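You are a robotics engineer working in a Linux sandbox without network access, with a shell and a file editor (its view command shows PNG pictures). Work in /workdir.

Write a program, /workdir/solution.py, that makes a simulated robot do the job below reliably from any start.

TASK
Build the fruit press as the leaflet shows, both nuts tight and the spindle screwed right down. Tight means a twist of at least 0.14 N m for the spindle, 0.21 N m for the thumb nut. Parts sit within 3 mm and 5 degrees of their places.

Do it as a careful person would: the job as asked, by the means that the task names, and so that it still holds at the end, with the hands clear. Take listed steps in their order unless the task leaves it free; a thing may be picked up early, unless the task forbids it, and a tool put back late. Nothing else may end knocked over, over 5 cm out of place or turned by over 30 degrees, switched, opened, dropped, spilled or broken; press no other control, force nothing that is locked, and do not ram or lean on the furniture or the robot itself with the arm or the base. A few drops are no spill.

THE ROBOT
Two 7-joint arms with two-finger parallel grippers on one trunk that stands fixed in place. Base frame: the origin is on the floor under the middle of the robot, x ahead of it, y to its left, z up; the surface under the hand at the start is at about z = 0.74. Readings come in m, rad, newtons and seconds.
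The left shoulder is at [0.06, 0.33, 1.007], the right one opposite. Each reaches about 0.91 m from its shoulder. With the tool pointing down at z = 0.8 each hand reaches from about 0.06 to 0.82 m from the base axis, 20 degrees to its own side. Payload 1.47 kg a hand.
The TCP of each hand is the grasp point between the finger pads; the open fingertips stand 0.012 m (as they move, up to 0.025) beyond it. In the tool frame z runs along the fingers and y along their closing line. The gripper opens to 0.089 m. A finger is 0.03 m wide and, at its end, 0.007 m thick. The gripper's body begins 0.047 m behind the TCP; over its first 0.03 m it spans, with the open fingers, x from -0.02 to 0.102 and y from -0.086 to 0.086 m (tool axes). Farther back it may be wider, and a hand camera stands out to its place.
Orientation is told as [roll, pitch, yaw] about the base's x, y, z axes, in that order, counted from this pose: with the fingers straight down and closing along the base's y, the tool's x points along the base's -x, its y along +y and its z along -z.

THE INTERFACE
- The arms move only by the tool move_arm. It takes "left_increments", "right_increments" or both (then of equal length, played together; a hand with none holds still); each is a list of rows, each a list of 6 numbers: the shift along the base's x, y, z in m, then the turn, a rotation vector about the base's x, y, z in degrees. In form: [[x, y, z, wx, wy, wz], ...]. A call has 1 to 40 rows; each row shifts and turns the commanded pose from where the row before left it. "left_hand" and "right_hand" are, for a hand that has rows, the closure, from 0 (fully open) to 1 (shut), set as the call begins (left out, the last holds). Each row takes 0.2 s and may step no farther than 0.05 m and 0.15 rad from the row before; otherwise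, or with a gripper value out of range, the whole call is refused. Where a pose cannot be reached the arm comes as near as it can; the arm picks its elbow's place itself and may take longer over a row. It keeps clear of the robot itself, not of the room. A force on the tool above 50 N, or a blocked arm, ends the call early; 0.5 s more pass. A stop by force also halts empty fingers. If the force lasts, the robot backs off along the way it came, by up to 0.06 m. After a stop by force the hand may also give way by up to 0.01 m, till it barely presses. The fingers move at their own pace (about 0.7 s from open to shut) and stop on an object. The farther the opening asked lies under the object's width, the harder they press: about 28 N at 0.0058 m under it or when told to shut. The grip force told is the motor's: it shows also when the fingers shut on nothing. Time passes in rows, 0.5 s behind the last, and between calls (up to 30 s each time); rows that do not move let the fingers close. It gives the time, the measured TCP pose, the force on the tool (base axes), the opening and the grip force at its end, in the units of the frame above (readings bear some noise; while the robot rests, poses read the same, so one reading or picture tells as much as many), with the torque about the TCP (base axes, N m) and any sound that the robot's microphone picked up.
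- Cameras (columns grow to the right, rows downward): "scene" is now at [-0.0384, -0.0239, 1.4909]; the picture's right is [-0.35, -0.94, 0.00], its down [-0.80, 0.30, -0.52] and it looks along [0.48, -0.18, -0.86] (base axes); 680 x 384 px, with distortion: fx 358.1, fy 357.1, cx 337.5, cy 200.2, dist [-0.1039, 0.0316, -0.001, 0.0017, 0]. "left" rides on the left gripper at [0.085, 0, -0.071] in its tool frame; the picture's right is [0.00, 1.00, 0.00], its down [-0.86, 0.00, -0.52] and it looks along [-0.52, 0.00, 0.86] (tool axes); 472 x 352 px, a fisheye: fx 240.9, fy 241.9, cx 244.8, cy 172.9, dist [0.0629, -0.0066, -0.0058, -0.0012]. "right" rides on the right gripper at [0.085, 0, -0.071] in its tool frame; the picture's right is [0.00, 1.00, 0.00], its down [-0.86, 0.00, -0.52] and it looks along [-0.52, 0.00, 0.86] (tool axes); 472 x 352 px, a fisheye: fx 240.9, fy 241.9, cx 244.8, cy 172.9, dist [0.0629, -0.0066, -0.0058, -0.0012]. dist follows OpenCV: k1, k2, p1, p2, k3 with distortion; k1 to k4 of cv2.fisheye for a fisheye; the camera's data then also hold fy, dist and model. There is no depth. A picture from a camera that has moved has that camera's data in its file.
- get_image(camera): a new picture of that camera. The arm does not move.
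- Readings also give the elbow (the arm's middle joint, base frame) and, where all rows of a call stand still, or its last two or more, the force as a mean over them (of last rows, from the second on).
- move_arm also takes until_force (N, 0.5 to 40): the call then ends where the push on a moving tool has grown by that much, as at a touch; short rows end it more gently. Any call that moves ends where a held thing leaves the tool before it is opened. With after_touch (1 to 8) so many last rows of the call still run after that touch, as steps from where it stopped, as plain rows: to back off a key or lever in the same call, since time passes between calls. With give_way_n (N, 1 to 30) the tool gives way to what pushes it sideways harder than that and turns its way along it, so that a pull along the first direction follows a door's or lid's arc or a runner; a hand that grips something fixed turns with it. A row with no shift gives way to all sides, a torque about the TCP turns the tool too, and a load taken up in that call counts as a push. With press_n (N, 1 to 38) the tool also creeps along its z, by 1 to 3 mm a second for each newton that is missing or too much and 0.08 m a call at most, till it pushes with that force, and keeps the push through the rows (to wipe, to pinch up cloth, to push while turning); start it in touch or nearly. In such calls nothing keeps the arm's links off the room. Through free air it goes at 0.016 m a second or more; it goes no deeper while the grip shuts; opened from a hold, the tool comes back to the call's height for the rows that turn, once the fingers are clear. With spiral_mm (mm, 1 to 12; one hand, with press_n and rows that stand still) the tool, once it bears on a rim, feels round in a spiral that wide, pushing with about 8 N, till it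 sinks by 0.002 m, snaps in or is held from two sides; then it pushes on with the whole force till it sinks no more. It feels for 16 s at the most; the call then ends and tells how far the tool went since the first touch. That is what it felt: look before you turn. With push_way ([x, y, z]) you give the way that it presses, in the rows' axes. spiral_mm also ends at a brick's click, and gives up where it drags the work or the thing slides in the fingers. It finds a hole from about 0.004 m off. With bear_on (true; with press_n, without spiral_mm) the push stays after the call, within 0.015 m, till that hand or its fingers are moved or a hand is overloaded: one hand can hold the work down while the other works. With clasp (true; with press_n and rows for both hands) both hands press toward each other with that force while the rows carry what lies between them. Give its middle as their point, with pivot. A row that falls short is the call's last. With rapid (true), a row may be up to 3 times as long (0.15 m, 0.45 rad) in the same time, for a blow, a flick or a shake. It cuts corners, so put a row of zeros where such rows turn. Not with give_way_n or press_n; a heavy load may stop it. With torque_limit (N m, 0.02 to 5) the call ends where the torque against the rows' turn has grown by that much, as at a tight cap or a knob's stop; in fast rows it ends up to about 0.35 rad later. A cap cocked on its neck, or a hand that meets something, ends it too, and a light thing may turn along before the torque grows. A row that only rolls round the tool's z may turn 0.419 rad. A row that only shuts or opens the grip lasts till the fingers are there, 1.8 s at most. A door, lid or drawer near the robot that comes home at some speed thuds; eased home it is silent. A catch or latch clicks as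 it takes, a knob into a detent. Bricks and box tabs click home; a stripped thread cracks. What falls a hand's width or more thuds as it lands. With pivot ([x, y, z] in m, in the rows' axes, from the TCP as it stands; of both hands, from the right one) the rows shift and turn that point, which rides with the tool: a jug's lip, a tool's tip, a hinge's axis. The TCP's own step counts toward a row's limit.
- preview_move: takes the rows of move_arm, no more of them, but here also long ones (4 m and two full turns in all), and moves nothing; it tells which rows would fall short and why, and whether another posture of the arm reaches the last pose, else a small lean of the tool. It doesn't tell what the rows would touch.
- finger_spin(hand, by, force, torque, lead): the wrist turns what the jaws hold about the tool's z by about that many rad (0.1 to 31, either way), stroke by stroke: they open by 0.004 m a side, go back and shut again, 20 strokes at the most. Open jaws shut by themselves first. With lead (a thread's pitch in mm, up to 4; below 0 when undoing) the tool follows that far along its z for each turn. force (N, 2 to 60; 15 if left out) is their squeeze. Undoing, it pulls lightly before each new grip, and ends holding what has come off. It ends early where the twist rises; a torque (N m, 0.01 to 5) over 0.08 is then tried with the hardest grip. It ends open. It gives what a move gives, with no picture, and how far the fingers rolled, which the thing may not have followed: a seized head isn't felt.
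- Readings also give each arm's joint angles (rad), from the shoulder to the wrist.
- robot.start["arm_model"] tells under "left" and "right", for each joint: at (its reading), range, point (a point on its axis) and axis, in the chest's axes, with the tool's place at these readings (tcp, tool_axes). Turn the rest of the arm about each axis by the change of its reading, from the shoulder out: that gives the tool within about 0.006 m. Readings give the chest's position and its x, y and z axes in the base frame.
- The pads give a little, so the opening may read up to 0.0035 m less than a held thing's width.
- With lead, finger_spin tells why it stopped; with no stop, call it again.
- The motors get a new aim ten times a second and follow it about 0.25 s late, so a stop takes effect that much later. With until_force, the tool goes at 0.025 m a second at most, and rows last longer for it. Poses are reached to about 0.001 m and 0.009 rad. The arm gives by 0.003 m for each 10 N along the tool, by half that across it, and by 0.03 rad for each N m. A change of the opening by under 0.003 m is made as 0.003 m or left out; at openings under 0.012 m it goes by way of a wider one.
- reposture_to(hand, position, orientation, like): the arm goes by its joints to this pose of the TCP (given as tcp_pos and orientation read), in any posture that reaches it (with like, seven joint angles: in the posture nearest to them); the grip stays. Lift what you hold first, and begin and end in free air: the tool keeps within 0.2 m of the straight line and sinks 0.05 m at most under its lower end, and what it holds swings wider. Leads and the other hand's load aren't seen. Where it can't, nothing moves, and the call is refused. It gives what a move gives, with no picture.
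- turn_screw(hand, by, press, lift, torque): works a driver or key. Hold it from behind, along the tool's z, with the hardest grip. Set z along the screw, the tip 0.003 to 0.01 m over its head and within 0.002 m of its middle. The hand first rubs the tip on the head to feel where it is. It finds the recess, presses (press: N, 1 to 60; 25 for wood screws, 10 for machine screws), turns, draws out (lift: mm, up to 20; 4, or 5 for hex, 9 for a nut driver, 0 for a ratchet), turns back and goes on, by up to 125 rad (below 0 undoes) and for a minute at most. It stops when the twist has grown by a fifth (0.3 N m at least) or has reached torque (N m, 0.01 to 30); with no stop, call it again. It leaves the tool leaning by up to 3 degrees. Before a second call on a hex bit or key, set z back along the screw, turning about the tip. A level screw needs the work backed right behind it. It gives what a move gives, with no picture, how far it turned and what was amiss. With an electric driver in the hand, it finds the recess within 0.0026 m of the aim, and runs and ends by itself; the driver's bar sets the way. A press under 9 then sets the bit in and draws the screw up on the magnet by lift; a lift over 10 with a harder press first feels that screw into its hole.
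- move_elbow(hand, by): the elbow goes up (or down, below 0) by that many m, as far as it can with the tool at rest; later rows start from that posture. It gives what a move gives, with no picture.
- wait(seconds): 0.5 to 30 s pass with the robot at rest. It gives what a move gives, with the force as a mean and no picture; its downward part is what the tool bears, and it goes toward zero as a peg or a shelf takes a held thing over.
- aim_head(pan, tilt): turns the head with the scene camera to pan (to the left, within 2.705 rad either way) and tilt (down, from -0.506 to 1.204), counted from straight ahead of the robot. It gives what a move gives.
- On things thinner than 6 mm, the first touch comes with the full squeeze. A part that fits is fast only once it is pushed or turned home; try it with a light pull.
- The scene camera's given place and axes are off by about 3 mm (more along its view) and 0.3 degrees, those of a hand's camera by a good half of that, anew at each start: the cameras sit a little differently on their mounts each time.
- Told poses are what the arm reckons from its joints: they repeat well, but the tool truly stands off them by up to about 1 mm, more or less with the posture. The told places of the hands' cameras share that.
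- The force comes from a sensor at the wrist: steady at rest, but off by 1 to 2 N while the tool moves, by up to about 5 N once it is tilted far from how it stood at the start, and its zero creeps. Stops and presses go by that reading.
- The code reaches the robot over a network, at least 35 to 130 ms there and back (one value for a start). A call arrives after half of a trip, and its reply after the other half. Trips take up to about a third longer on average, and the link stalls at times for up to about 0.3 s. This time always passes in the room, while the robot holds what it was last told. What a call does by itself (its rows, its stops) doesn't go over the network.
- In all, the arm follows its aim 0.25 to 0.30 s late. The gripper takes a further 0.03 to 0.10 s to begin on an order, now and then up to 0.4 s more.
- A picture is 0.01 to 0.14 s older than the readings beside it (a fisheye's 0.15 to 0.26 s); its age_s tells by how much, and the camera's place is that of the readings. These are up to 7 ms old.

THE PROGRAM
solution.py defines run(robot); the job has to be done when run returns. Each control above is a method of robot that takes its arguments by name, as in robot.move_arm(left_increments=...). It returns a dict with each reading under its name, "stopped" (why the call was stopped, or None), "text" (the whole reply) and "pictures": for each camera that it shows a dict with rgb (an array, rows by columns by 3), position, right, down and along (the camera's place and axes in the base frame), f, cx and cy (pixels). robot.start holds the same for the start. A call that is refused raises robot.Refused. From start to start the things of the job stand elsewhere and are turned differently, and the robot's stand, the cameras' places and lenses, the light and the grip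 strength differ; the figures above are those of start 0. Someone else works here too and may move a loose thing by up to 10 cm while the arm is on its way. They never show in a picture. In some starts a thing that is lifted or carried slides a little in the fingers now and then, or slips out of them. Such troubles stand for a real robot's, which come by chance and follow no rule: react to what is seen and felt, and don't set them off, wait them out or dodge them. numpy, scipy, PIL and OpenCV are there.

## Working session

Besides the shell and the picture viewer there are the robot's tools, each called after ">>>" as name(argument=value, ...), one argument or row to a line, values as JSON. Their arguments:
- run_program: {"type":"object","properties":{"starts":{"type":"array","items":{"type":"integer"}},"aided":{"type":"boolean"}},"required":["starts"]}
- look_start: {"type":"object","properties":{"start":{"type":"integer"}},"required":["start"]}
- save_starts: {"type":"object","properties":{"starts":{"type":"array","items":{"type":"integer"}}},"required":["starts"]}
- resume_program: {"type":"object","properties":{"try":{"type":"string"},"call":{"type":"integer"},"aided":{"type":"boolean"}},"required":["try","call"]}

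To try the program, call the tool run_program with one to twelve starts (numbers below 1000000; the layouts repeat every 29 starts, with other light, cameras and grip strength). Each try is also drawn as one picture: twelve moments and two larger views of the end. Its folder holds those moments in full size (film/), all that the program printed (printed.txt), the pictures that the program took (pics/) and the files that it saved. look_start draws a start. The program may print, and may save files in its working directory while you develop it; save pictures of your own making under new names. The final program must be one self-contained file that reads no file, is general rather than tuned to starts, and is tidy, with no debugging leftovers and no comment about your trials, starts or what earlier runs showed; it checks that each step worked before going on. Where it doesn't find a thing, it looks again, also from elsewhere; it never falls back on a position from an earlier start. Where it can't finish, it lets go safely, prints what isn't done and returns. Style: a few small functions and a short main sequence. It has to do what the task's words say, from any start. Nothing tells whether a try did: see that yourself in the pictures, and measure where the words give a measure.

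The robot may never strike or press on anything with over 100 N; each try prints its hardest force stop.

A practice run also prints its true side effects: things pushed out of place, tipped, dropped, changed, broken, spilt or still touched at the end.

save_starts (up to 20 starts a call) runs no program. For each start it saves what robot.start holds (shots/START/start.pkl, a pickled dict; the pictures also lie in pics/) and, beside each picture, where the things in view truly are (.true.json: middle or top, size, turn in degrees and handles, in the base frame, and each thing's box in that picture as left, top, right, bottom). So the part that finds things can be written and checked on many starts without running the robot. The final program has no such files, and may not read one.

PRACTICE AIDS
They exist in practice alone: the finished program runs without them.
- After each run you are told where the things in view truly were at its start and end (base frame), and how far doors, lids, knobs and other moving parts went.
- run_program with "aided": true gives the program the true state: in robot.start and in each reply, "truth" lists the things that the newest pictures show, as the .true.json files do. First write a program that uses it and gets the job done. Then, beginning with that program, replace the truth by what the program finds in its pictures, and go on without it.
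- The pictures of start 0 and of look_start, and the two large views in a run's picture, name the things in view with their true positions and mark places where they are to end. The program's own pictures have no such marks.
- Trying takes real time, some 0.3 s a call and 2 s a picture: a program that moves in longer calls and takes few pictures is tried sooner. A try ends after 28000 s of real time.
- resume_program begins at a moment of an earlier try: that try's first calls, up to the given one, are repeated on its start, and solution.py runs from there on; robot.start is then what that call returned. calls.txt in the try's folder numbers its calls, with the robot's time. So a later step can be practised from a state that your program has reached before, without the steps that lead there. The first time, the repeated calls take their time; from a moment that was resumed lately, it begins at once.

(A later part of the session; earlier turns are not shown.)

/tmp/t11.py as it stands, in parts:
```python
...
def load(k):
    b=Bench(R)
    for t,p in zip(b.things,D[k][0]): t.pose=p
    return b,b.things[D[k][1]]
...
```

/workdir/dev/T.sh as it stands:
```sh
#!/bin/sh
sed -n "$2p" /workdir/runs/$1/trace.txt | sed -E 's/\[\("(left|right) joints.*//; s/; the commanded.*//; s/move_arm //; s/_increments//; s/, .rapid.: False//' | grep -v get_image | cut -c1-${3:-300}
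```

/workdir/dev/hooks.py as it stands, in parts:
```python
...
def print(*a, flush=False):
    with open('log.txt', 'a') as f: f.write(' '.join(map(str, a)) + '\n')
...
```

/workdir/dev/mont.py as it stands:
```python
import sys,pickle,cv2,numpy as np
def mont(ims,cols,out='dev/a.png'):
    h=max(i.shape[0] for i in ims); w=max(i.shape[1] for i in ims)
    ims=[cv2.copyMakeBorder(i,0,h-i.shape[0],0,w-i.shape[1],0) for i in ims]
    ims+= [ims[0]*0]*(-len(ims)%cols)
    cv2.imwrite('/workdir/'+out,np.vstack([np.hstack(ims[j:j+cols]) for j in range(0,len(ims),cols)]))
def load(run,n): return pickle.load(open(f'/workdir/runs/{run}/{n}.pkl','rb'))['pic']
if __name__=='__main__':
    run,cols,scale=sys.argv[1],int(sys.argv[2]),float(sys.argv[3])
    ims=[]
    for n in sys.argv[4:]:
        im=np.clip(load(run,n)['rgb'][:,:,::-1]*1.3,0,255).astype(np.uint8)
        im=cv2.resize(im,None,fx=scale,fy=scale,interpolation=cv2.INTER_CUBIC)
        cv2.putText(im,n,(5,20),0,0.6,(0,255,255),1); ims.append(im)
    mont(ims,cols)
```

```bash
cd /workdir; cat dev/sm.py; for s in 8 22 24 25 26 27 28 1 6 9 11 12; do echo "== $s"; grep -vE "^ *[0-9]+ +[0-9]+s " runs/027_start$s/log.txt | cut -c1-150; grep -E "spun" runs/027_start$s/log.txt | grep rose | cut -c1-50; done
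```

```text
"""compact summary of runs: one line per PLAN; full detail only where something is odd"""
import sys,re,glob
def nums(s): return [float(x) for x in re.findall(r'-?\d+\.?\d*',s)]
for pat in sys.argv[1:]:
  for d in sorted(glob.glob('/workdir/runs/'+pat)):
    try: L=[re.sub(r' +',' ',l.rstrip()).replace('[ ','[').replace(' ]',']') for l in open(d+'/log.txt')]
    except FileNotFoundError: print(d,'no log'); continue
    groups=[[]]
    for l in L:
        if ' PLAN ' in l: groups.append([])
        groups[-1].append(l)
    print('==',d.split('/')[-1],len(groups)-1,'plans; last:',L[-1][:100])
    ok=[]
    for g in groups[1:]:
        odd=sum(' in hand ' in l for l in g)!=1 or any(not re.match(r' ?\d+ \d+s ',l) for l in g) or any('felt again' in l for l in g)
        for l in g:
            m=re.search(r's (hover|in hand|sits) [a-z ]+ (\d\.\d\d)',l)
            if m and float(m[2])<0.45: odd=True
        if odd:
            if ok: print('  ok:',' '.join(ok)); ok=[]
            out=[l for l in g if not re.search(' (SAVED|mouth|gripped) ',l)]
            if not any(not re.match(r' ?\d+ \d+s ',l) for l in g):
                k=[i for i,l in enumerate(out) if ' axis ' in l]
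                if k and not any(re.search(r'sits [a-z ]+ 0\.([0-3]|4[0-4])',l) for l in out[k[0]:]): out=out[:k[0]]
            tb=[i for i,l in enumerate(out) if l.startswith('Traceback')]
            if tb: out=out[:tb[0]]+['TB '+' > '.join(re.findall(r', in (\w+)',' '.join(out[tb[0]:])))]+[l for l in out[tb[0]:] if l][-1:]
            for l in (out if len(out)<16 else out[:10]+["..."]+out[-4:]): print('   ',re.sub(r"\['right_moment[^]]*\]',|stopped in row . \((right|left) hand\):|; the commanded.*| TRUE.*|'the right tool.*",'',l)[:130])
        else:
            m=re.search(r'PLAN ([a-z ]+) (base|table|rack) .*\] (\w)',g[0]); ok.append(m[1].split()[-1][:3]+('L' if m[3]=='l' else '')+('' if m[2]=='base' else '>'+m[2][0]))
    if ok: print('  ok:',' '.join(ok))
== 8
stave: it does not go in
 653  1239s spun 30 -15.58 200.00 the twist at the
 701  1445s spun 30 -61.61 200.70 the twist at the
 813  1704s spun 3.13 -38.95 180.58 the twist at t
== 22
stave: stopped in row 6 (right hand): the held thing left the tool; the commanded pose is now the measured one
stave: stopped in row 6 (right hand): the held thing left the tool; the commanded pose is now the measured one
stave: stopped in row 11 (right hand): the held thing left the tool; the commanded pose is now the measured one
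stave: it does not go in
stave: it does not go in
stave: there is no way to grip it
stave: there is no way to grip it
stave: there is no way to grip it
Stopped at the step 'staves': there is no way to grip it. Not done: staves, black hoop, red hoop, crossbar, first thumb nut, second thumb nut, spindle
== 24
 574   985s spun 30 -66.41 200.80 the twist at the
 625  1194s spun 30 -77.17 202.60 the twist at the
 750  1456s spun 3.14 43.92 180.28 the twist at th
== 25
stave: stopped in row 17 (right hand): the held thing left the tool; the commanded pose is now the measured one
black hoop: stopped in row 8 (right hand): the held thing left the tool; the commanded pose is now the measured one
thumb nut: stopped in row 13 (right hand): the held thing left the tool; the commanded pose is now the measured one
thumb nut: there is no way to grip it
thumb nut: stopped in row 5 (right hand): the held thing left the tool; the commanded pose is now the measured one
thumb nut: it is not as it was left
thumb nut: it is not as it was left
thumb nut: it is not as it was left
thumb nut: it is not as it was left
thumb nut: it is not as it was left
thumb nut: it is not as it was left
Stopped at the step 'first thumb nut': it could not be tightened. Not done: first thumb nut, second thumb nut, spindle.
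== 26
plate: stopped in row 11 (right hand): the held thing left the tool; the commanded pose is now the measured one
black hoop: stopped in row 5 (right hand): the held thing left the tool; the commanded pose is now the measured one
thumb nut: it is not where it was
thumb nut: stopped in row 5 (right hand): the held thing left the tool; the commanded pose is now the measured one
 600  1067s spun 30 -69.53 198.81 the twist at the
 667  1303s spun 30 -66.82 201.40 the twist at the
 788  1596s spun 3.14 -24.08 180.48 the twist at t
== 27
thumb nut: stopped in row 11 (right hand): the held thing left the tool; the commanded pose is now the measured one
 575  1013s spun 30 -66.29 199.00 the twist at the
 629  1239s spun 30 -9.43 201.50 the twist at the 
 742  1509s spun 3.14 11.21 179.98 the twist at th
== 28
block: stopped in row 4 (right hand): the held thing left the tool; the commanded pose is now the measured one
stave: stopped in row 6 (right hand): the held thing left the tool; the commanded pose is now the measured one
thumb nut: it is not where it was
thumb nut: stopped in row 12 (right hand): the held thing left the tool; the commanded pose is now the measured one
 632  1169s spun 30 -22.31 200.60 the twist at the
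 683  1377s spun 30 -86.90 198.80 the twist at the
 811  1658s spun 3.14 -55.59 179.48 the twist at t
== 1
 586  1021s spun 30 -94.04 197.70 the twist at the
 645  1268s spun 30 -77.02 201.80 the twist at the
 781  1583s spun 3.14 -39.64 180.18 the twist at t
== 6
stave: stopped in row 5 (right hand): the held thing left the tool; the commanded pose is now the measured one
stave: stopped in row 5 (right hand): the held thing left the tool; the commanded pose is now the measured one
stave: stopped in row 5 (right hand): the held thing left the tool; the commanded pose is now the measured one
 583  1174s spun 30 -4.94 199.60 the twist at the 
 644  1455s spun 30 147.70 198.30 the twist at the
 783  1769s spun 3.13 -53.33 179.38 the twist at t
== 9
 542   966s spun 30 -74.45 201.40 the twist at the
 598  1187s spun 30 -66.57 201.80 the twist at the
 711  1444s spun 3.15 -33.75 179.78 the twist at t
== 11
red hoop: it does not go in
 640  1105s spun 30 15.58 197.80 the twist at the 
 696  1347s spun 30 48.25 198.20 the twist at the 
 816  1612s spun 3.15 27.61 180.58 the twist at th
== 12
stave: stopped in row 6 (right hand): the held thing left the tool; the commanded pose is now the measured one
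 560  1052s spun 30 -67.54 201.40 the twist at the
 611  1274s spun 30 -25.74 198.40 the twist at the
 739  1570s spun 3.14 -36.25 179.58 the twist at t
```

```bash
cd /workdir; grep -vE "SAVED|mouth" runs/027_start22/log.txt | sed -E 's/ +/ /g; s/stopped in row [0-9]+ \((right|left) hand\)://; s/; the commanded.*//' | awk '/left the tool/{f=1} f' | cut -c1-175 | head -120
```

```text
stave:  the held thing left the tool
 106 202s found stave 1.15+0.63 [613.81 53.4 795. ] t0 1.14+0.62 [613.17 52.49 801.09] t1
 112 232s found stave 1.07+0.67 [614.1 52.44 800.57] t0 1.05+0.56 [613.62 53.06 795. ] t0
 112 232s PLAN stave base [55. 0. 34.] r x0 z99 lean0 c1.7 tw45/79 st0.61
 114 260s hover rack 0.48 [-1.35 0.42 0. ] [0. 0. 0.73]
 117 264s gripped 0.70 11.90 [-0.2 -0.1 0.2]
 124 272s in hand stave 0.82 foot [ 0.43 -0.46 -2.82] [ 0.08 -0.59 0.2 ] TRUE [0.57 1.38 2.94] tilt 0/0.6
 127 277s anchor 0.68 [ 0.3 -0.31 -0.58] [ 0. 0. -0.15]
 131 284s touch [ 0.89 -0.32 -0.5 ] [-1.5 -0.1 3.6] 11.90
 134 286s sits stave 0.71 [-0.03 -0.09 -0.19] [ 0.6 0.37 -0.72]
 134 286s PLAN stave base [47.63 27.5 34. ] r x3 z98 lean-15 c2.5 tw54/109 st0.62
 136 291s hover rack 0.57 [ 1.89 -0.88 0. ] [ 0. 0. -0.91]
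 141 297s gripped 0.82 11.90 [0. 0.1 0. ]
stave:  the held thing left the tool
 149 313s lies at stave 0.43 [ 0.14 0.22 11.37] [ 0.41 0.78 -1.13]
 153 320s found stave 1.07+0.75 [ 671.99 -229.65 748.26] t88 1.05+0.73 [ 671.37 -229.32 752.54] t89
 159 350s found stave 1.10+0.74 [ 671.66 -229.75 746.58] t90 0.91+0.72 [ 671.62 -229.68 746.89] t90
 159 350s PLAN stave base [47.63 27.5 34. ] l x-1 z98 lean-15 c3.0 tw-87/-18 st0.60
 175 404s calibrated left 0.71 [ 0.65 -1.11 0.24] [-0.26 0.01 0.24] [ 566.5 -218.2 740.2] [0. 0. 0.09]
 177 410s hover rack 0.68 [-1.74 0.93 0. ] [ 0. 0. -0.11]
 182 416s gripped 1.02 11.90 [-0.5 -0.4 0.5]
 189 425s in hand stave 0.81 foot [ 0.9 1.52 -1.21] [ 0.21 -0.66 0.57] TRUE [ 1.94 -2.13 2.14] tilt 0/1.1
 192 429s anchor 0.73 [0.24 0.37 0.87] [ 0. 0. -0.]
 199 439s touch [-0.22 0.52 -2.69] [-0.6 -0.7 1. ] 11.90
 202 442s sits stave 0.74 [-1.55 0.37 3.77] [-0.26 0.92 -1.25]
 202 442s PLAN stave base [ 0. 55. 34.] r x0 z87 lean-15 c2.1 tw-42/76 st0.58
 208 455s hover rack 0.70 [ 1.69 -0.35 0. ] [0. 0. 0.19]
 212 460s gripped 1.19 22.10 [ 0. -0.1 0.4]
 219 470s in hand stave 0.76 foot [ 3.2 0.7 -2.45] [ 0.22 -1.35 0.67] TRUE [-1.82 -0.41 1.8 ] tilt 1/1.2
 222 475s anchor 0.61 [ 0.58 0.18 -0.19] [ 0. 0. -0.11]
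 229 485s touch [0.98 0.01 0.14] [-0.6 0.2 2.9] 22.10
 232 487s sits stave 0.74 [0.1 0.7 0.24] [ 0.25 0.11 -0.65]
 232 487s PLAN stave base [ -0. -55. 34.] r x0 z87 lean0 c2.0 tw-42/84 st0.58
 234 492s hover rack 0.51 [-0.42 0.16 0. ] [0. 0. 0.18]
 239 498s gripped 0.58 22.10 [0. 0.2 0.6]
 246 507s in hand stave 0.83 foot [ 2.52 0.64 -1.8 ] [ 0.24 -0.95 0.49] TRUE [-1.09 -0.93 1.59] tilt 1/1.0
 249 512s anchor 0.74 [ 0.01 0.03 -0.01] [0. 0. 0.02]
 256 521s touch [0.51 0.06 0.28] [-0.4 -0.1 4.8] 22.10
 259 524s sits stave 0.76 [-0.44 -0.15 -0.01] [ 0.04 -0.1 0.78]
 259 524s PLAN stave base [27.5 47.63 34. ] r x0 z99 lean0 c1.7 tw44/-46 st0.63
 261 529s hover rack 0.51 [-0.16 0.11 0. ] [0. 0. 0.37]
 267 536s gripped 0.79 11.90 [ 0.3 -0.1 0.3]
 274 546s in hand stave 0.80 foot [-1.31 1.92 -2.81] [ 0.03 -0.23 0.03] TRUE [-0.79 -1.1 2.43] tilt 0/0.3
 277 550s anchor 0.73 [ 0.62 -0.18 0.49] [ 0. 0. -0.01]
 284 560s touch [ 0.26 -0.21 -0.35] [-1.1 -0.2 3.7] 11.90
 287 562s sits stave 0.75 [ 0.04 0.08 -1.06] [-0.15 -0.22 0.65]
 287 562s PLAN stave base [ 47.63 -27.5 34. ] r x-5 z92 lean-15 c1.6 tw46/56 st0.60
 289 568s hover rack 0.51 [ 0.02 -0.57 0. ] [ 0. 0. -0.33]
 294 574s gripped 0.36 11.90 [-0.2 0.4 0. ]
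 301 583s in hand stave 0.83 foot [ 0.79 0.04 -2.1 ] [-0. -0.19 0.62] TRUE [-1.72 0.78 1.96] tilt 0/0.1
 304 589s anchor 0.68 [ 0.37 -0.32 0.24] [0. 0. 0.01]
 311 598s touch [ 0.58 -0.32 0.08] [-2.2 0.1 4.5] 11.90
 314 601s sits stave 0.76 [-0.29 -0.14 1.21] [-0.05 0.12 0.1 ]
 314 601s PLAN stave table [ 716.76 -219.13 740. ] r x-1 z86 lean-15 c0.9 tw44/-11 st0.63
 316 607s hover rack 0.51 [ 0.07 -0.5 0. ] [ 0. 0. -0.27]
 322 614s gripped 0.62 11.90 [0. 0. 0.]
stave:  the held thing left the tool
 330 630s lies at stave 0.05 [-0.99 0.81 -2.09] [-0.36 -0.72 0.3 ]
 332 634s found stave 1.02+0.85 [ 645.19 -118.33 748.5 ] t89 0.97+0.84 [ 647.9 -119.27 754.52] t89
 338 664s found stave 1.05+0.67 [ 646.18 -118.85 748.95] t87 0.65+0.70 [ 646.59 -118.66 748.78] t93
 338 664s PLAN stave table [ 691.76 -294.13 740. ] r x-5 z86 lean-15 c1.1 tw52/-4 st0.63
 340 693s hover rack 0.53 [-0.12 0.61 0. ] [0. 0. 0.47]
 344 698s gripped 0.63 11.90 [-0.4 -0.1 0. ]
 349 719s set down [-0.54 0.23 0.1 ] [-0.1 -0.4 0.6]
 352 721s sits stave 0.72 [-1.54 2.05 -0.37] [-0.09 0.14 -0.03]
 352 721s PLAN stave base [ 27.5 -47.63 34. ] r x0 z99 lean0 c1.7 tw-3/23 st0.57
 354 724s hover stave 0.73 [-0.59 2.17 0. ] [ 0. 0. -0.64]
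 360 732s gripped 1.04 11.90 [0. 0. 0.4]
 367 739s in hand stave 0.73 foot [-0.87 -2.09 -2.89] [-1.41 -0.35 -0.18] TRUE [-1.41 0.42 2.75] tilt 1/1.5
 370 744s anchor 0.69 [ 0.04 -0.33 -0.02] [0. 0. 0.02]
 374 750s touch [ 0.52 0.21 10.36] [ 0.6 -1.4 -0.4] 11.90
 380 755s in hand stave 0.73 foot [-1.1 0.98 -1.04] [0.32 0.2 0.12] TRUE [-0.56 0.46 3.96] tilt 1/0.5
 383 760s anchor 0.69 [-0.24 0.15 -0.08] [ 0. 0. -0.01]
 390 769s touch [-0.16 -0.45 9.26] [ 0.9 -0.4 -0.6] 11.90
 396 774s in hand stave 0.74 foot [-1.27 0.05 -0.06] [0.02 0.59 0.35] TRUE [-0.3 0.73 5. ] tilt 2/1.0
 399 778s anchor 0.70 [-0.19 0.05 0.05] [0. 0. 0.01]
 404 785s touch [-0.5 -0.37 11.34] [-0.4 -0.4 0.3] 11.90
 410 790s in hand stave 0.77 foot [-0.43 0.36 0.26] [ 0.21 0.36 -0.14] TRUE [-0.26 0.25 3.92] tilt 1/0.3
 413 794s anchor 0.70 [-0.07 -0.15 -0.18] [ 0. 0. -0.02]
 420 803s touch [0.47 0.56 9.91] [ 0.4 -0.1 0.4] 11.90
 426 808s in hand stave 0.78 foot [ 0.2 -0.5 -0.05] [-0.18 -0.13 0.09] TRUE [-0.48 0.49 3.66] tilt 1/0.1
 429 812s anchor 0.66 [-0.08 -0.48 -0.04] [ 0. 0. -0.01]
 435 820s touch [ 0.5 -0.71 10.13] [ 1.3 -0.4 -0.1] 11.90
 441 825s in hand stave 0.73 foot [-0.18 -0.53 0.08] [-0.27 -0.3 -0.16] TRUE [0.53 0.39 4.06] tilt 1/0.4
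 444 829s anchor 0.71 [-0.11 -0.08 0.14] [ 0. 0. -0.01]
 451 838s touch [ 0.05 -0.27 9.95] [ 0.3 -0.6 0.1] 11.90
stave: it does not go in
 455 856s set down [-0.29 -0.98 -4.27] [ 0.2 -0.1 0.8]
 459 861s found stave 1.23+0.68 [ 716.02 -340.85 798.76] t1 1.24+0.65 [ 715.21 -341.38 795. ] t0
 465 886s found stave 1.13+0.63 [ 715.28 -341.21 795. ] t0 0.88+0.71 [ 715.34 -341.79 795.03] t0
 465 886s PLAN stave base [ 27.5 -47.63 34. ] r x0 z99 lean0 c1.7 tw-0/23 st0.59
 467 914s hover stave 0.60 [ 1.22 -0.22 -0. ] [0. 0. 0.42]
 470 918s gripped 0.45 11.90 [0. 0. 0.8]
 477 926s in hand stave 0.60 foot [ 0.98 0.45 -0.39] [ 0.15 -0.84 0.98] TRUE [-2.71 0.3 -2.83] tilt 0/1.1
 480 930s anchor 0.71 [-0.15 -0.03 0.12] [0. 0. 0.01]
 484 936s touch [ 0.69 -0.46 12.62] [0.3 0.4 0.7] 11.90
 490 941s in hand stave 0.66 foot [ 0.37 -0.82 -5.76] [-0.66 -0.59 -0.22] TRUE [-1.69 0.78 3.31] tilt 1/1.2
 493 946s anchor 0.70 [-0.04 -0.2 0.05] [ 0. 0. -0.02]
 500 956s touch [1.02 0.53 7.65] [ 0.2 -1.4 -0.4] 11.90
 506 960s in hand stave 0.71 foot [-0.86 -0.56 -0.6 ] [-0.43 0.26 -1. ] TRUE [-1.22 0.71 3.25] tilt 1/0.3
 509 964s anchor 0.68 [-0.14 -0.24 -0.27] [ 0. 0. -0.03]
 514 971s touch [-0.21 -0.49 14.56] [-0.1 -0.2 0.4] 11.90
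 520 975s in hand stave 0.76 foot [-0.37 0.28 -0.64] [ 0.1 -0.16 0.39] TRUE [-0.09 0.41 3.71] tilt 1/0.2
 523 980s anchor 0.69 [-0.1 -0.18 0.1 ] [0. 0. 0.]
 530 989s touch [-0.16 0.34 6.35] [ 0.5 0.2 -0.3] 11.90
 536 994s in hand stave 0.79 foot [ 0.74 -0.18 -0.16] [-0.08 -0.56 0.27] TRUE [-0.37 0.27 4.38] tilt 0/0.6
 539 998s anchor 0.67 [-0.04 0.19 0.12] [ 0. 0. -0.]
 544 1005s touch [-0.11 -0.13 13.8 ] [-0.1 -0.1 0.6] 11.90
 550 1010s in hand stave 0.78 foot [ 0.06 -0.09 0.13] [ 0.06 -0.07 0.02] TRUE [-0.23 1.18 3.92] tilt 1/0.3
 553 1014s anchor 0.69 [-0.06 -0.3 -0.1 ] [0. 0. 0.02]
 557 1020s touch [-0.4 0.59 7.75] [-0.1 0.1 0.3] 0.00
stave: it does not go in
 563 1031s lies at stave 0.71 [-0.68 1.05 0.19] [ 0.53 -0.04 0.38]
stave: there is no way to grip it
 565 1039s found stave 1.05+0.74 [ 672.06 -229.36 746.66] t90 1.04+0.73 [ 672.16 -229.22 751.82] t91
 571 1067s found stave 1.07+0.72 [ 671.32 -229.65 746.63] t90 0.88+0.72 [ 671.31 -229.63 746.48] t90
stave: there is no way to grip it
 575 1099s found stave 1.06+0.74 [ 671.99 -229.32 746.72] t90 1.06+0.73 [ 672.24 -229.04 752.57] t91
 581 1126s found stave 1.08+0.73 [ 671.38 -229.51 746.71] t90 0.91+0.72 [ 671.38 -229.46 746.77] t90
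stave: there is no way to grip it
```

```bash
cd /workdir; sh dev/T.sh 027_start22 368,374 260; grep mouth runs/027_start22/log.txt | tail -14; sh dev/T.sh 027_start22 551,557 260
```

```text
368 742.6 {'right': 11} -> [0.597, -0.2665, 0.9391] O[-0.026, -0.009, -2.611] F[0.0, 0.0, 0.2] M[0.03, -0.02, -0.01] w0.0119 q[-0.033, 0.276, 0.161, 1.775, -0.026, 1.114, -0.398]  
369 744.1 {'right': 4, 'until_force': 4} -> [0.5968, -0.2664, 0.9232] O[-0.026, -0.009, -2.611] F[0.0, -0.3, -0.1] M[0.07, -0.03, -0.01] w0.0119 q[-0.033, 0.29, 0.159, 1.801, -0.028, 1.073, -0.396]  
371 745.7 {'right': 2} -> [0.596, -0.2667, 0.9187] O[-0.019, -0.004, -2.611] F[0.2, -0.3, 0.1] M[0.08, 0.01, -0.01] w0.0119 q[-0.031, 0.286, 0.159, 1.822, -0.031, 1.049, -0.394]  
372 748.1 {'right': 9, 'until_force': 3} -> [0.5968, -0.2674, 0.9083] O[-0.026, -0.01, -2.602] F[-0.8, -0.3, 2.3] M[0.0, 0.05, -0.01] w0.0119 q[-0.033, 0.307, 0.159, 1.822, -0.031, 1.037, -0.403]  
373 749.4 {'right': 5, 'until_force': 8} -> [0.5975, -0.2677, 0.9083] O[-0.025, -0.007, -2.602] F[0.1, -0.4, 1.1] M[0.0, -0.09, -0.02] w0.0119 q[-0.033, 0.307, 0.157, 1.822, -0.033, 1.033, -0.405] stopped in row 4 (right hand): the force on the tool changed by
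374 750.5 {'right': 2} -> [0.597, -0.2668, 0.909] O[-0.021, -0.008, -2.602] F[0.6, -1.4, -0.4] M[-0.13, -0.12, -0.01] w0.0119 q[-0.03, 0.304, 0.157, 1.824, -0.037, 1.035, -0.398]  
 282   557s mouth [ 0.06 -0.21 -7.75] [ 0.15 -0.02 -0.03] [-0.4  0.2  0. ]
 309   596s mouth [-0.32 -0.32 -7.42] [0.03 0.11 0.18] [-0.2  0.3  0. ]
 372   748s mouth [ 0.32 -0.39 -6.34] [-0.05  0.23  0.46] [-0.8 -0.3  2.3]
 388   767s mouth [-0.26 -0.35 -7.34] [ 0.14 -0.23  0.1 ] [-0.8 -0.5  2.1]
 404   785s mouth [-0.5  -0.37 -4.66] [-0.12  0.24  0.02] [-0.4 -0.4  0.3]
 418   801s mouth [ 0.57  0.66 -6.99] [-0.01  0.12 -0.1 ] [-0.2 -0.2  1.5]
 433   818s mouth [ 0.3  -0.51 -7.17] [-0.49  0.02  0.39] [-0.1 -0.1  0.5]
 449   836s mouth [-0.65  0.03 -7.15] [ 0.12  0.02 -0.17] [-0.1 -0.1  0.3]
 484   936s mouth [ 0.69 -0.46 -3.38] [ 0.02  0.29 -0.25] [0.3 0.4 0.7]
 498   953s mouth [ 0.02  0.33 -8.85] [-0.06  0.15 -0.06] [-0.9 -0.6  0.1]
 514   971s mouth [-0.21 -0.49 -1.44] [0.   0.09 0.15] [-0.1 -0.2  0.4]
 528   987s mouth [-0.06  0.54 -8.25] [-0.26 -0.18  0.  ] [ 0.6  0.  -0.1]
 544  1005s mouth [-0.11 -0.13 -2.2 ] [-0.    0.25 -0.08] [-0.1 -0.1  0.6]
 555  1018s mouth [-0.5   0.59 -7.65] [-0.1  -0.15  0.16] [-0.5 -0.4  0.1]
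551 1012.5 {'right': 8} -> [0.5975, -0.2649, 0.9421] O[-0.012, -0.031, -2.618] F[0.0, 0.0, 0.1] M[0.03, -0.03, 0.0] w0.0116 q[0.017, 0.286, 0.115, 1.745, -0.037, 1.147, -0.377]  
552 1013.8 {'right': 3, 'until_force': 4} -> [0.5988, -0.2661, 0.9288] O[-0.019, -0.037, -2.627] F[-0.1, -0.2, 0.2] M[0.06, -0.04, 0.0] w0.0116 q[0.016, 0.307, 0.113, 1.754, -0.035, 1.126, -0.374]  
554 1015.5 {'right': 2} -> [0.5983, -0.2674, 0.9232] O[-0.012, -0.032, -2.618] F[0.1, -0.1, 0.0] M[0.06, 0.0, 0.01] w0.0116 q[0.016, 0.304, 0.113, 1.777, -0.038, 1.096, -0.38]  
555 1017.9 {'right': 9, 'until_force': 3} -> [0.5982, -0.2668, 0.9114] O[-0.012, -0.033, -2.618] F[-0.5, -0.4, 0.1] M[0.03, 0.03, 0.01] w0.0116 q[0.017, 0.318, 0.113, 1.792, -0.042, 1.07, -0.379]  
556 1019.4 {'right': 5, 'until_force': 8} -> [0.5982, -0.2665, 0.9084] O[-0.012, -0.032, -2.618] F[-0.1, -0.3, 0.5] M[0.07, -0.03, 0.0] w0.0 q[0.016, 0.319, 0.113, 1.799, -0.04, 1.059, -0.379] stopped in row 4 (right hand): the force on the tool changed by as 
557 1020.4 {'right': 2} -> [0.5983, -0.2668, 0.9108] O[-0.012, -0.032, -2.618] F[-0.1, 0.1, 0.3] M[0.02, -0.05, 0.01] w0.0 q[0.016, 0.316, 0.113, 1.796, -0.04, 1.065, -0.379]  
```

View /workdir/runs/027_start22/film.png

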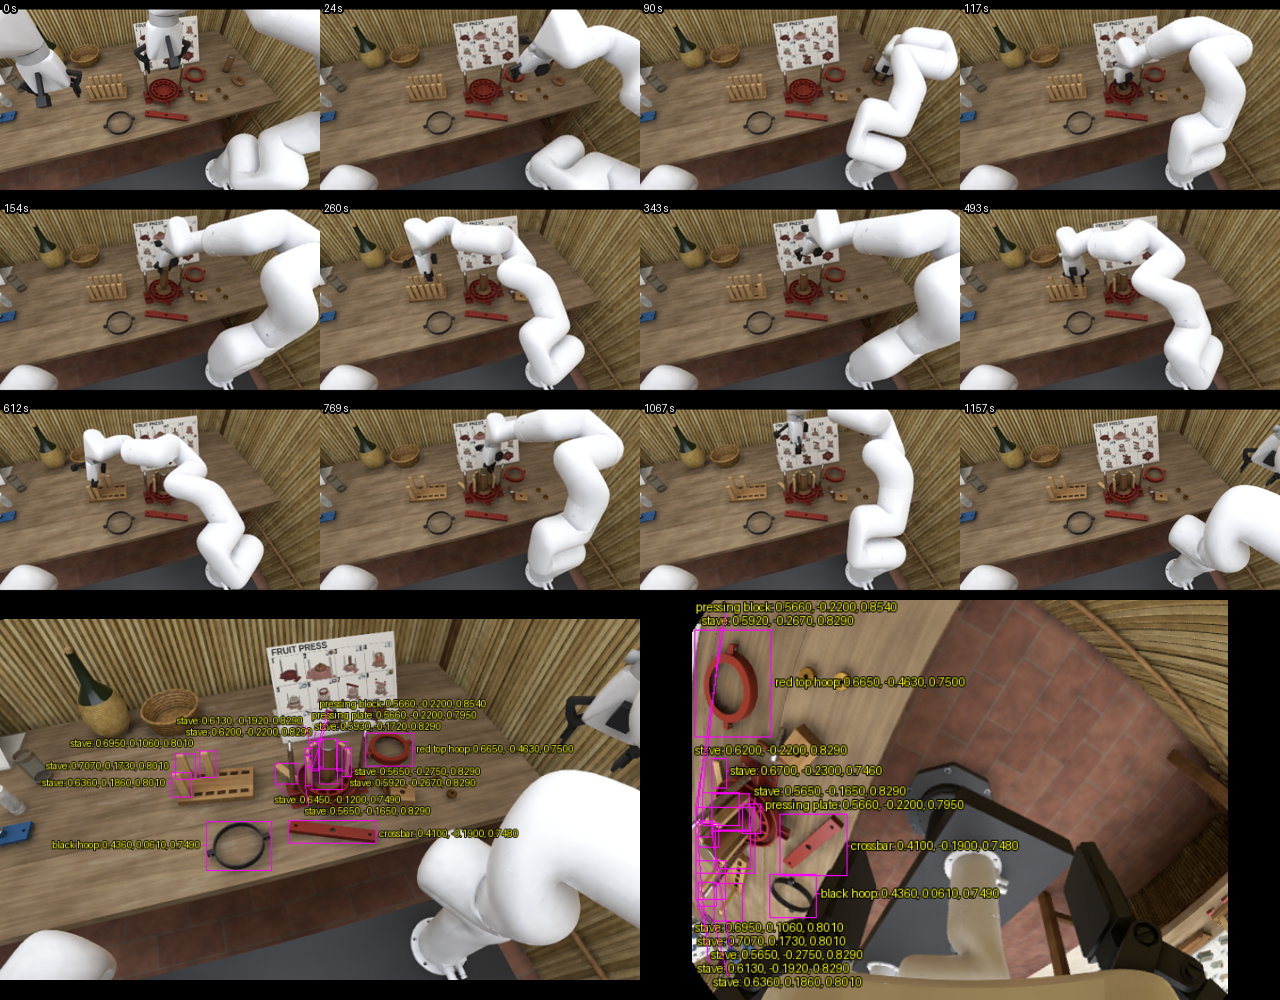

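```bash
cd /workdir; grep -vE "SAVED|mouth" runs/027_start25/log.txt | sed -E 's/ +/ /g; s/stopped in row [0-9]+ \((right|left) hand\)://; s/; the commanded.*//' | awk '/found thumb nut/{n++} n>2' | cut -c1-165 | head -90
```

```text
 557 914s found thumb nut 1.41+0.89 [ 351.68 -525.56 749. ] t0 0.99+0.71 [ 351.73 -523.86 752.78] t52
 557 914s PLAN thumb nut base [ 0. -100. 208.] r x0 z4 lean0 c0.0 tw4/5 st0.28
 559 917s hover thumb nut 0.80 [ 0.98 -0.72 0. ] [0. 0. 0.]
 565 924s gripped 1.17 29.60 [-0.2 0.3 0.1]
thumb nut:  the held thing left the tool
 568 930s found thumb nut 0.71+0.72 [ 290.47 -675.73 749. ] t0 0.79+0.54 [ 292.34 -669.63 754.92] t85
 574 941s found thumb nut 0.48+0.56 [ 321.68 -421.74 752.64] t50 0.44+0.56 [ 290.17 -679.11 749. ] t0
thumb nut: there is no way to grip it
 576 974s found thumb nut 0.29+0.80 [ 318.65 -409.03 749. ] t0 0.24+0.71 [ 313.58 -364.86 749. ] t0
 582 984s found thumb nut 0.44+0.38 [ 178.36 -293.17 756.16] t110 0.46+0.30 [ 293.77 -426.41 756.09] t92
 594 1003s found thumb nut 1.06+0.66 [ 290.65 -678.04 749. ] t0 0.89+0.54 [ 292.5 -679.33 752.9 ] t53
 596 1012s found thumb nut 1.39+0.84 [ 290.02 -680.34 749. ] t0 1.18+0.71 [ 290.2 -680.29 749. ] t180
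 602 1023s found thumb nut 1.17+0.69 [ 289.89 -680.19 749. ] t180 1.29+0.65 [ 289.9 -679.99 749. ] t0
 602 1023s PLAN thumb nut table [ 548.68 -239.28 762. ] r x8 z-5 lean45 c5.0 tw80/31 st0.25
 606 1043s hover thumb nut 0.65 [-0.87 -0.13 0.15] [-0.51 -0.36 -0.01]
 612 1051s gripped 0.31 29.60 [ 0.9 -0.8 -0.1]
thumb nut:  the held thing left the tool
 617 1059s found thumb nut 1.39+0.86 [ 289.83 -680.27 749. ] t0 1.21+0.70 [ 289.9 -680.36 749. ] t180
 623 1069s found thumb nut 1.32+0.68 [ 289.9 -680.29 749. ] t0 1.20+0.68 [ 289.72 -680.69 749. ] t180
 623 1069s PLAN thumb nut base [ 0. -100. 208.] r x0 z4 lean0 c0.0 tw-3/5 st0.34
 625 1074s hover thumb nut 0.36 [-1.12 1.29 0. ] [0. 0. 0.]
 631 1082s gripped 0.94 29.30 [ 0.3 0.3 -0.2]
 638 1091s in hand thumb nut 0.44 foot [ 0.79 0.41 -2.57] [ 1.92 5.08 -0.08] 
 641 1096s anchor 0.57 [ 0.43 0.33 -0.05] [0. 0. 0.12]
 647 1109s felt [-1.71 -0.19 -9.8 ] [ 0.5 -0.5 0.3]  it sank and bears again, or is held from two sides
 648 1110s pulled 0.41 [-0.1 -0.1 -1. ] None
 654 1115s in hand thumb nut 0.62 foot [ 2.17 -1.02 -3.58] [-0.6 0.68 -0.12] 
 657 1120s anchor 0.60 [ 0.58 0.13 -0. ] [0. 0. 0.03]
 660 1141s felt [ -0.55 -0.77 -14.88] [-6. -2.7 16.6] None ['right_moment: [0.28, 0.36, 0.13]', 'the right tool went since the first touch: [-0.0011, -0.0005, -0.002
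 661 1142s pulled 7.90 [ 0.3 -0.1 0.4]  the force on the tool changed by as much as was asked
 664 1144s sits thumb nut 0.39 [3.33 0.68 3.75] [ 1.01 -0.52 -0.06]
 672 1158s sits thumb nut 0.40 [ 0.83 0.23 -2.04] [ 0.36 -0.97 -0.04]
thumb nut: it is not as it was left
 680 1172s lies at thumb nut 0.57 [ 1.01 0.04 -13.58] [ 0.6 -0.81 -0.04]
 680 1172s PLAN thumb nut base [ 0. -100. 208.] r x0 z3 lean30 c2.4 tw-40/6 st0.45
 682 1181s hover thumb nut 0.55 [ 1.03 -0.24 0. ] [-0. 0. -0.]
 688 1188s gripped 0.74 29.30 [1.1 0. 0.8]
 695 1195s in hand thumb nut 0.49 foot [-2.4 0.09 -0.03] [0.82 4.1 0.03] 
 698 1200s anchor 0.67 [ 0.1 -0.11 -0.2 ] [0. 0. 0.19]
 702 1223s felt [ 1.43 0.81 -9.77] [-8.6 -1.9 10. ] None ['right_moment: [0.11, 0.24, -0.06]', 'the right tool went since the first touch: [0.0015, 0.0005, -0.0004]'
 703 1224s pulled 7.71 [-2.9 -0.6 1.8]  the force on the tool changed by as much as was asked
 706 1227s sits thumb nut 0.28 [-0.59 -0.09 -1.38] [-0.38 1.97 0. ]
 712 1238s sits thumb nut 0.38 [ 0.91 -0.24 -2.49] [-0.58 -1.07 -0.14]
thumb nut: it is not as it was left
 720 1252s lies at thumb nut 0.59 [ 1.21 -0.73 -13.81] [-0.83 -0.38 0.03]
 720 1252s PLAN thumb nut base [ 0. -100. 208.] r x0 z3 lean15 c1.1 tw-53/5 st0.39
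 722 1261s hover thumb nut 0.58 [-0.66 0.01 0. ] [ 0. -0. -0.]
 726 1266s gripped 1.30 29.60 [-1.2 -1.5 3. ]
 733 1273s in hand thumb nut 0.59 foot [ 0.69 -0.71 0.63] [0.18 2.82 0.15] 
 736 1278s anchor 0.67 [ 0.49 -0.11 0.05] [0. 0. 0.16]
 741 1302s felt [-0.82 -0.29 -9.53] [3.9 1.7 6.1] None ['right_moment: [0.14, 0.05, 0.04]', 'the right tool went since the first touch: [-0.0017, -0.0004, 0.0]']
 742 1304s pulled 7.80 [0.7 0.7 0.9]  the force on the tool changed by as much as was asked
 745 1306s sits thumb nut 0.38 [ 1.35 -0.52 -1.37] [ 0.11 -0.24 -0. ]
 751 1317s sits thumb nut 0.42 [ 0.27 -0.48 -2.57] [-0.48 -0.46 0.07]
thumb nut: it is not as it was left
 759 1331s lies at thumb nut 0.57 [ 0.38 -0.46 -14.03] [ 0.74 -0.33 -0.07]
 759 1331s PLAN thumb nut base [ 0. -100. 208.] r x-2 z2 lean-45 c5.0 tw124/65 st0.47
 761 1338s hover thumb nut 0.68 [0.07 0.74 0. ] [-0. 0. -0.]
 767 1345s gripped 0.84 30.00 [-0.5 -0.1 0.1]
 774 1353s in hand thumb nut 0.65 foot [ 2.28 -1.72 2.05] [-0.32 -2.24 -0.62] 
 777 1357s anchor 0.61 [0.08 0.27 0.11] [ 0. 0. -0.09]
 780 1379s felt [ -3.15 -4.21 -15.92] [ 1.8 12.1 8.2] None ['right_moment: [0.3, -0.1, 0.18]', 'the right tool went since the first touch: [-0.0037, -0.0034, -0.005]
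 781 1380s pulled 8.00 [ 0.6 -0.1 -0.2]  the force on the tool changed by as much as was asked
 784 1383s sits thumb nut 0.62 [ 0.38 -1.38 -5.36] [ 0.01 -0.06 -0. ]
 792 1397s axis 0.36 [ 0.36 -100.5 205.44]
 796 1403s gripped 0.49 29.30 [-2.1 1.5 0. ]
 797 1467s spun 30 149.45 201.00 None ['right_moment: [-0.03, 0.16, 0.02]', 'fingers rolled: 20.246', 'strokes: 7']
 799 1468s sits thumb nut 0.39 [ 2.22 -0.12 -2.59] [-0.53 -0.8 -0.02]
 807 1483s sits thumb nut 0.40 [0.26 0.69 0.59] [-0.75 -0.57 -0.01]
thumb nut: it is not as it was left
 814 1496s lies at thumb nut 0.58 [ 0.51 1.08 -8.25] [0.34 0.13 0.01]
 822 1511s axis 0.58 [ 0.74 -99.36 194.08]
 826 1517s gripped 2.49 29.30 [-4.7 0.3 5.9]
 827 1581s spun 30 149.03 195.80 None ['right_moment: [0.01, 0.1, 0.03]', 'fingers rolled: 20.42', 'strokes: 7']
 829 1582s sits thumb nut 0.33 [ 1.82 0.06 -0.84] [-0.57 0.81 -0. ]
 837 1597s sits thumb nut 0.44 [-0.7 -0.4 -1.75] [-0.1 -0.54 -0.07]
thumb nut: it is not as it was left
 844 1610s lies at thumb nut 0.92 [-1.34 -0.11 -1.46] [ 0.02 -0.07 0. ]
 852 1625s axis 0.58 [ -0.12 -100.53 194.29]
 856 1632s gripped 2.76 29.60 [-5.1 2.4 5.3]
 857 1696s spun 30 148.75 196.50 None ['right_moment: [0.0, 0.13, 0.03]', 'fingers rolled: 20.42', 'strokes: 7']
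 859 1697s sits thumb nut 0.64 [-1.29 -0.27 -2.69] [-0.28 -1.19 -0.07]
 868 1712s gripped 1.47 29.60 [-2.7 0.9 6.2]
 869 1777s spun 30 148.47 196.50 None ['right_moment: [-0.02, 0.13, 0.03]', 'fingers rolled: 20.42', 'strokes: 7']
 871 1778s sits thumb nut 0.61 [-1.9 0.07 -1.31] [-0.61 -0.63 0.01]
 880 1794s gripped 0.24 29.30 [-2.4 1.4 4.6]
 881 1859s spun 30 147.43 196.20 None ['right_moment: [-0.09, 0.17, 0.03]', 'fingers rolled: 20.42', 'strokes: 7']
 883 1860s sits thumb nut 0.58 [-0.5 0.04 -2.95] [-0.38 -1.08 -0.03]
 891 1875s gripped 2.05 29.60 [-2.3 0.7 5.7]
 892 1939s spun 30 146.34 196.70 None ['right_moment: [-0.06, 0.16, 0.02]', 'fingers rolled: 20.42', 'strokes: 7']
```

```bash
cd /workdir; cat dev/fits.py; python - <<'EOF'
import pickle,glob,os
for n in (557,568,574,596,602,617,623,625,664,680,784,859):
    fs=sorted(int(os.path.basename(f)[:-4]) for f in glob.glob('/workdir/runs/027_start25/v/*.pkl'))
    m=max(f for f in fs if f<=n)
    t=pickle.load(open(f'/workdir/runs/027_start25/v/{m}.pkl','rb'))['truth'] or []
    print(m,[(x['name'],x['centre'],x.get('tilt')) for x in t if 'nut' in x['name']])
EOF
sh dev/T.sh 027_start25 565,568 200
```

```text
"""usage: fits.py run cols size sel...   sel = view numbers (all fits of that view) ; rN = raw view"""
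import sys; sys.path.insert(0,'/workdir/dev')
from common import *
def rundir(r): return sorted(glob.glob(f'/workdir/runs/{r}*'))[0]
def getview(run,n,mount=None):
    d=pickle.load(open(f'{rundir(run)}/v/{n}.pkl','rb')); v=View(d['pic'],d['mount'] if mount is None else mount,[(gripper(round(d['width'],3)),d['tool'])]); v.tool=d['tool']; v.n=n; v.width=d['width']; return v
def fits(run):
    out=[]
    with open(f'{rundir(run)}/fits.pkl','rb') as f:
        while True:
            try: out.append(pickle.load(f))
            except EOFError: return out
def others(f): return [(globals()[s],p) for s,p in f['others']]
if __name__=='__main__':
    run,cols,size=sys.argv[1],int(sys.argv[2]),int(sys.argv[3]); ims=[]; F=fits(run)
    for a in sys.argv[4:]:
        if a[0]=='r':
            a,_,box=a.partition(':'); box=list(map(int,box.split(','))) if box else None
            ims.append(draw(getview(run,int(a[1:])),[],size=size,name=a,box=box)); continue
        for f in F:
            if f['views']==[int(a)]:
                ims.append(draw(getview(run,int(a),f['mount']),[(globals()[f['shape']],f['pose'])],others(f),size=size,name=f"{a} {f['shape']} {f['match']:.2f}",step=3*MM))
    mont(ims,cols)
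557 []
568 []
574 []
596 []
602 []
617 []
623 []
625 []
664 []
680 []
784 []
859 []
565 924.3 {'right': 1, 'right_hand': 1.0} -> [0.3523, -0.526, 0.7677] O[0.006, -0.007, 2.616] F[-0.2, 0.3, 0.1] M[-0.04, -0.02, 0.03] w0.0296 q[0.019, 0.066, -0.592, 2.67, 0.075, 0.426, -0.115]  
566 927.2 {'right': 13} -> [0.3527, -0.5262, 0.9979] O[-0.003, 0.002, 2.616] F[-0.1, 0.4, -0.4] M[-0.06, 0.01, 0.02] w0.0 q[-0.031, -0.478, -0.478, 2.353, -0.223, 1.225, 0.138] stopped in row 13 (righ
567 929.8 {'right': 10, 'rapid': True, 'right_hand': 0.0} -> [0.3041, -0.4933, 1.0074] O[0.0, 0.314, 2.551] F[0.1, -0.3, 0.2] M[0.05, 0.03, 0.03] w0.0888 q[-0.182, -0.993, -0.314, 2.731, -0.363, 1.086
```

```bash
cd /workdir; cat dev/common.py | head -30; python dev/fits.py 027_start25 4 330 r559:140,100,340,300 r606:140,100,340,300 r625:140,100,340,300 r634:140,100,340,300; for s in 8 11; do python dev/sm.py 027_start$s | grep -v "ok:" | cut -c1-140| head -24; done
```

```text
import sys,pickle,json,glob,time
sys.path.insert(0,'/workdir/dev')
from mont import mont,load
import os
for f in ['geometry','parts','vision','search','hand','plan','look','steps']:
    if os.path.exists(f'/workdir/src/{f}.py'): exec(compile(open(f'/workdir/src/{f}.py').read(),f'/workdir/src/{f}.py','exec'))
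np.set_printoptions(precision=4,suppress=True,linewidth=170)
def start(i): return pickle.load(open(f'/workdir/shots/{i}/start.pkl','rb'))
def truth(i):
    th={}
    for c in ['scene','left','right']:
        for t in json.load(open(f'/workdir/shots/{i}/pics/000_{c}.true.json'))['things']: th[(t['name'],tuple(t['centre']))]=t
    return list(th.values())
def yaw(T): return np.degrees(np.arctan2(T[1,0],T[0,0]))
def draw(v,things,others=(),pad=14,step=2*MM,box=None,size=None,scale=3,name='',full=False,gain=1.3):
    pts=[v.project(apply(pose,v.outline(shape,pose,[*others,*[t for t in things if t[1] is not pose]],step)[0])) for shape,pose in things]
    pts=np.vstack(pts) if pts else np.zeros((0,2))
    h,w=v.image.shape[:2]
    if len(pts)==0 or full: lo,hi=np.array([0,0]),np.array([w,h])
    else: lo=np.maximum(pts.min(0)-pad,0).astype(int); hi=np.minimum(pts.max(0)+pad,(w,h)).astype(int)
    if box is not None: lo,hi=np.array(box[:2]),np.array(box[2:])
    if size: scale=size/max(hi-lo)
    im=np.clip(v.lens['rgb'][lo[1]:hi[1],lo[0]:hi[0],::-1]*float(gain),0,255).astype(np.uint8)
    im=cv2.resize(im,None,fx=scale,fy=scale,interpolation=cv2.INTER_CUBIC)
    for p in (pts-lo+.5)*scale-.5: cv2.circle(im,tuple(np.round(p*16).astype(int)),10 if scale>1.5 else 4,(0,255,0),-1,cv2.LINE_AA,4)
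    cv2.putText(im,name,(3,14),0,0.5,(0,255,255),1)
    return im
def survey_views(s):
    d=glob.glob(f'/workdir/runs/*_start{s}/survey.pkl')[0]
    return [View(pic,np.eye(4),[(gripper(FULL_OPENING),tool)]) for pic,tool,j in pickle.load(open(d,'rb'))]
== 027_start8 22 plans; last:  815 1705s sits spindle 0.81 [-0.19 0.76 0.61] [0.33 -0.84 -12.28]
     168 282s PLAN stave base [-0. -55. 34.] r x-0 z87 lean15 c2.1 tw-43/74 st0.58
     170 288s hover rack 0.69 [0.6 -0.19 0.] [0. 0. 0.11]
     182 305s in hand stave 0.80 foot [-2.36 -1.16 -1.45] [0.2 0.85 0.15]
     185 309s anchor 0.62 [0.04 0.63 0.13] [0. 0. 0.13]
     192 318s touch [0.29 0.33 -0.83] [-1.6 -0.4 4.1] 21.90
     195 321s sits stave 0.00 [0. -0. -0.] [0. 0. -0.]
     201 333s sits stave 0.68 [0.98 1.9 0.9] [0.73 -0.22 0.2]
     376 584s PLAN stave base [-47.63 -27.5 34.] l x4 z99 lean0 c1.7 tw-84/-7 st0.53
     378 588s hover rack 0.61 [0.53 0.04 0.] [0. 0. 0.3]
     391 604s in hand stave 0.87 foot [-1.19 0.26 -1.19] [0.61 -0.12 0.68]
     399 614s in hand stave 0.18 foot [-0.07 2.9 2.86] [0.36 0.15 -0.97]
     405 619s in hand stave 0.16 foot [0.33 1.47 2.89] [-0.24 -0.06 -1.02]
     411 624s in hand stave 0.26 foot [-2.36 6.39 4.6] [2.31 1.07 -1.61]
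     417 629s in hand stave 0.18 foot [0.32 1.73 2.95] [-0.07 -0.08 -0.96]
     423 635s in hand stave 0.28 foot [-3.04 5.07 5.31] [1.71 1.29 -1.53]
    stave: it does not go in
     427 653s set down [0.27 -0.39 -3.89] [-0.1 -0.1 -0.6]
     435 666s found stave 1.02+0.78 [454.48 1. 753.79] t82 1.21+0.78 [454.24 2.23 747.27] t90
     441 695s found stave 1.23+0.72 [453.99 2.02 746.87] t90 0.97+0.73 [454.01 2. 746.83] t90
     469 756s PLAN stave table [487.75 3.55 740.] r x-0 z80 lean-45 c6.0 tw76/-63 st0.42
     473 767s hover stave 0.65 [-0.59 0.62 -0.84] [-1.37 0.24 -0.32]
     484 801s set down [0.41 0.15 2.24] [-0.2 0.2 -0.3]
     487 804s sits stave 0.45 [-2.04 -1.07 0.45] [-0.07 0.72 -0.04]
== 027_start11 21 plans; last:  818 1613s sits spindle 0.74 [-0.33 -0.7 -0.9] [0.44 -0.65 -2.42]
     218 350s PLAN stave base [47.63 -27.5 34.] r x-4 z99 lean0 c1.7 tw53/44 st0.52
     220 357s hover rack 0.70 [0.16 -0.41 0.] [0. 0. -0.01]
     232 371s in hand stave 0.81 foot [0.88 0.52 -0.72] [0.83 -0.84 0.18]
     235 375s anchor 0.74 [-0.03 -0.09 -0.27] [0. 0. 0.09]
     238 379s touch [0.08 0.6 13.21] [-0.8 -0.4 -0.8] 12.10
     244 384s in hand stave 0.82 foot [-0.32 -0.28 -1.43] [0.01 0.22 1.09]
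     247 388s anchor 0.73 [0.08 -0.11 -0.17] [0. 0. 0.07]
     252 396s touch [0.15 -0.04 -1.02] [-2.2 -1.2 3.9] 12.10
     255 398s sits stave 0.86 [0.43 -0.33 0.16] [-0.34 -0.27 -0.65]
     255 398s PLAN stave base [27.5 -47.63 34.] r x0 z99 lean0 c1.7 tw48/16 st0.57
     257 402s hover rack 0.65 [-0.15 0.3 0.] [0. 0. -0.06]
     267 415s in hand stave 0.63 foot [3.06 -0.42 1.06] [-0.02 -1.47 -1.29]
     270 419s anchor 0.76 [-0.01 -0.02 -0.22] [0. 0. 0.09]
     277 428s touch [0. -0.44 6.05] [0.1 0.1 -0.7] 12.10
     283 433s in hand stave 0.77 foot [1.95 0.96 -5.59] [0.82 -1.79 0.11]
     286 438s anchor 0.74 [0.05 0. -0.02] [0. 0. 0.11]
     293 448s touch [0.57 0.44 -0.73] [-1.9 -0.5 4.4] 12.10
     296 450s sits stave 0.77 [0.4 -0.41 -0.85] [0.07 -0.47 0.81]
     464 692s PLAN red hoop base [0. 0. 126.] r x-28 z9 lean0 c0.0 tw41/1 st0.38
     466 697s hover red hoop 0.63 [-0.48 0.31 0.] [0. 0. -0.87]
     476 709s in hand red hoop 0.37 foot [-0.15 -0.59 -4.45] [-1.91 4.87 1.48]
     482 715s in hand red hoop 0.37 foot [-0.22 -0.11 -4.] [-1.52 5.01 1.33]
     488 721s in hand red hoop 0.36 foot [0.46 -0.55 -5.01] [-1.6 3.62 0.84]
```

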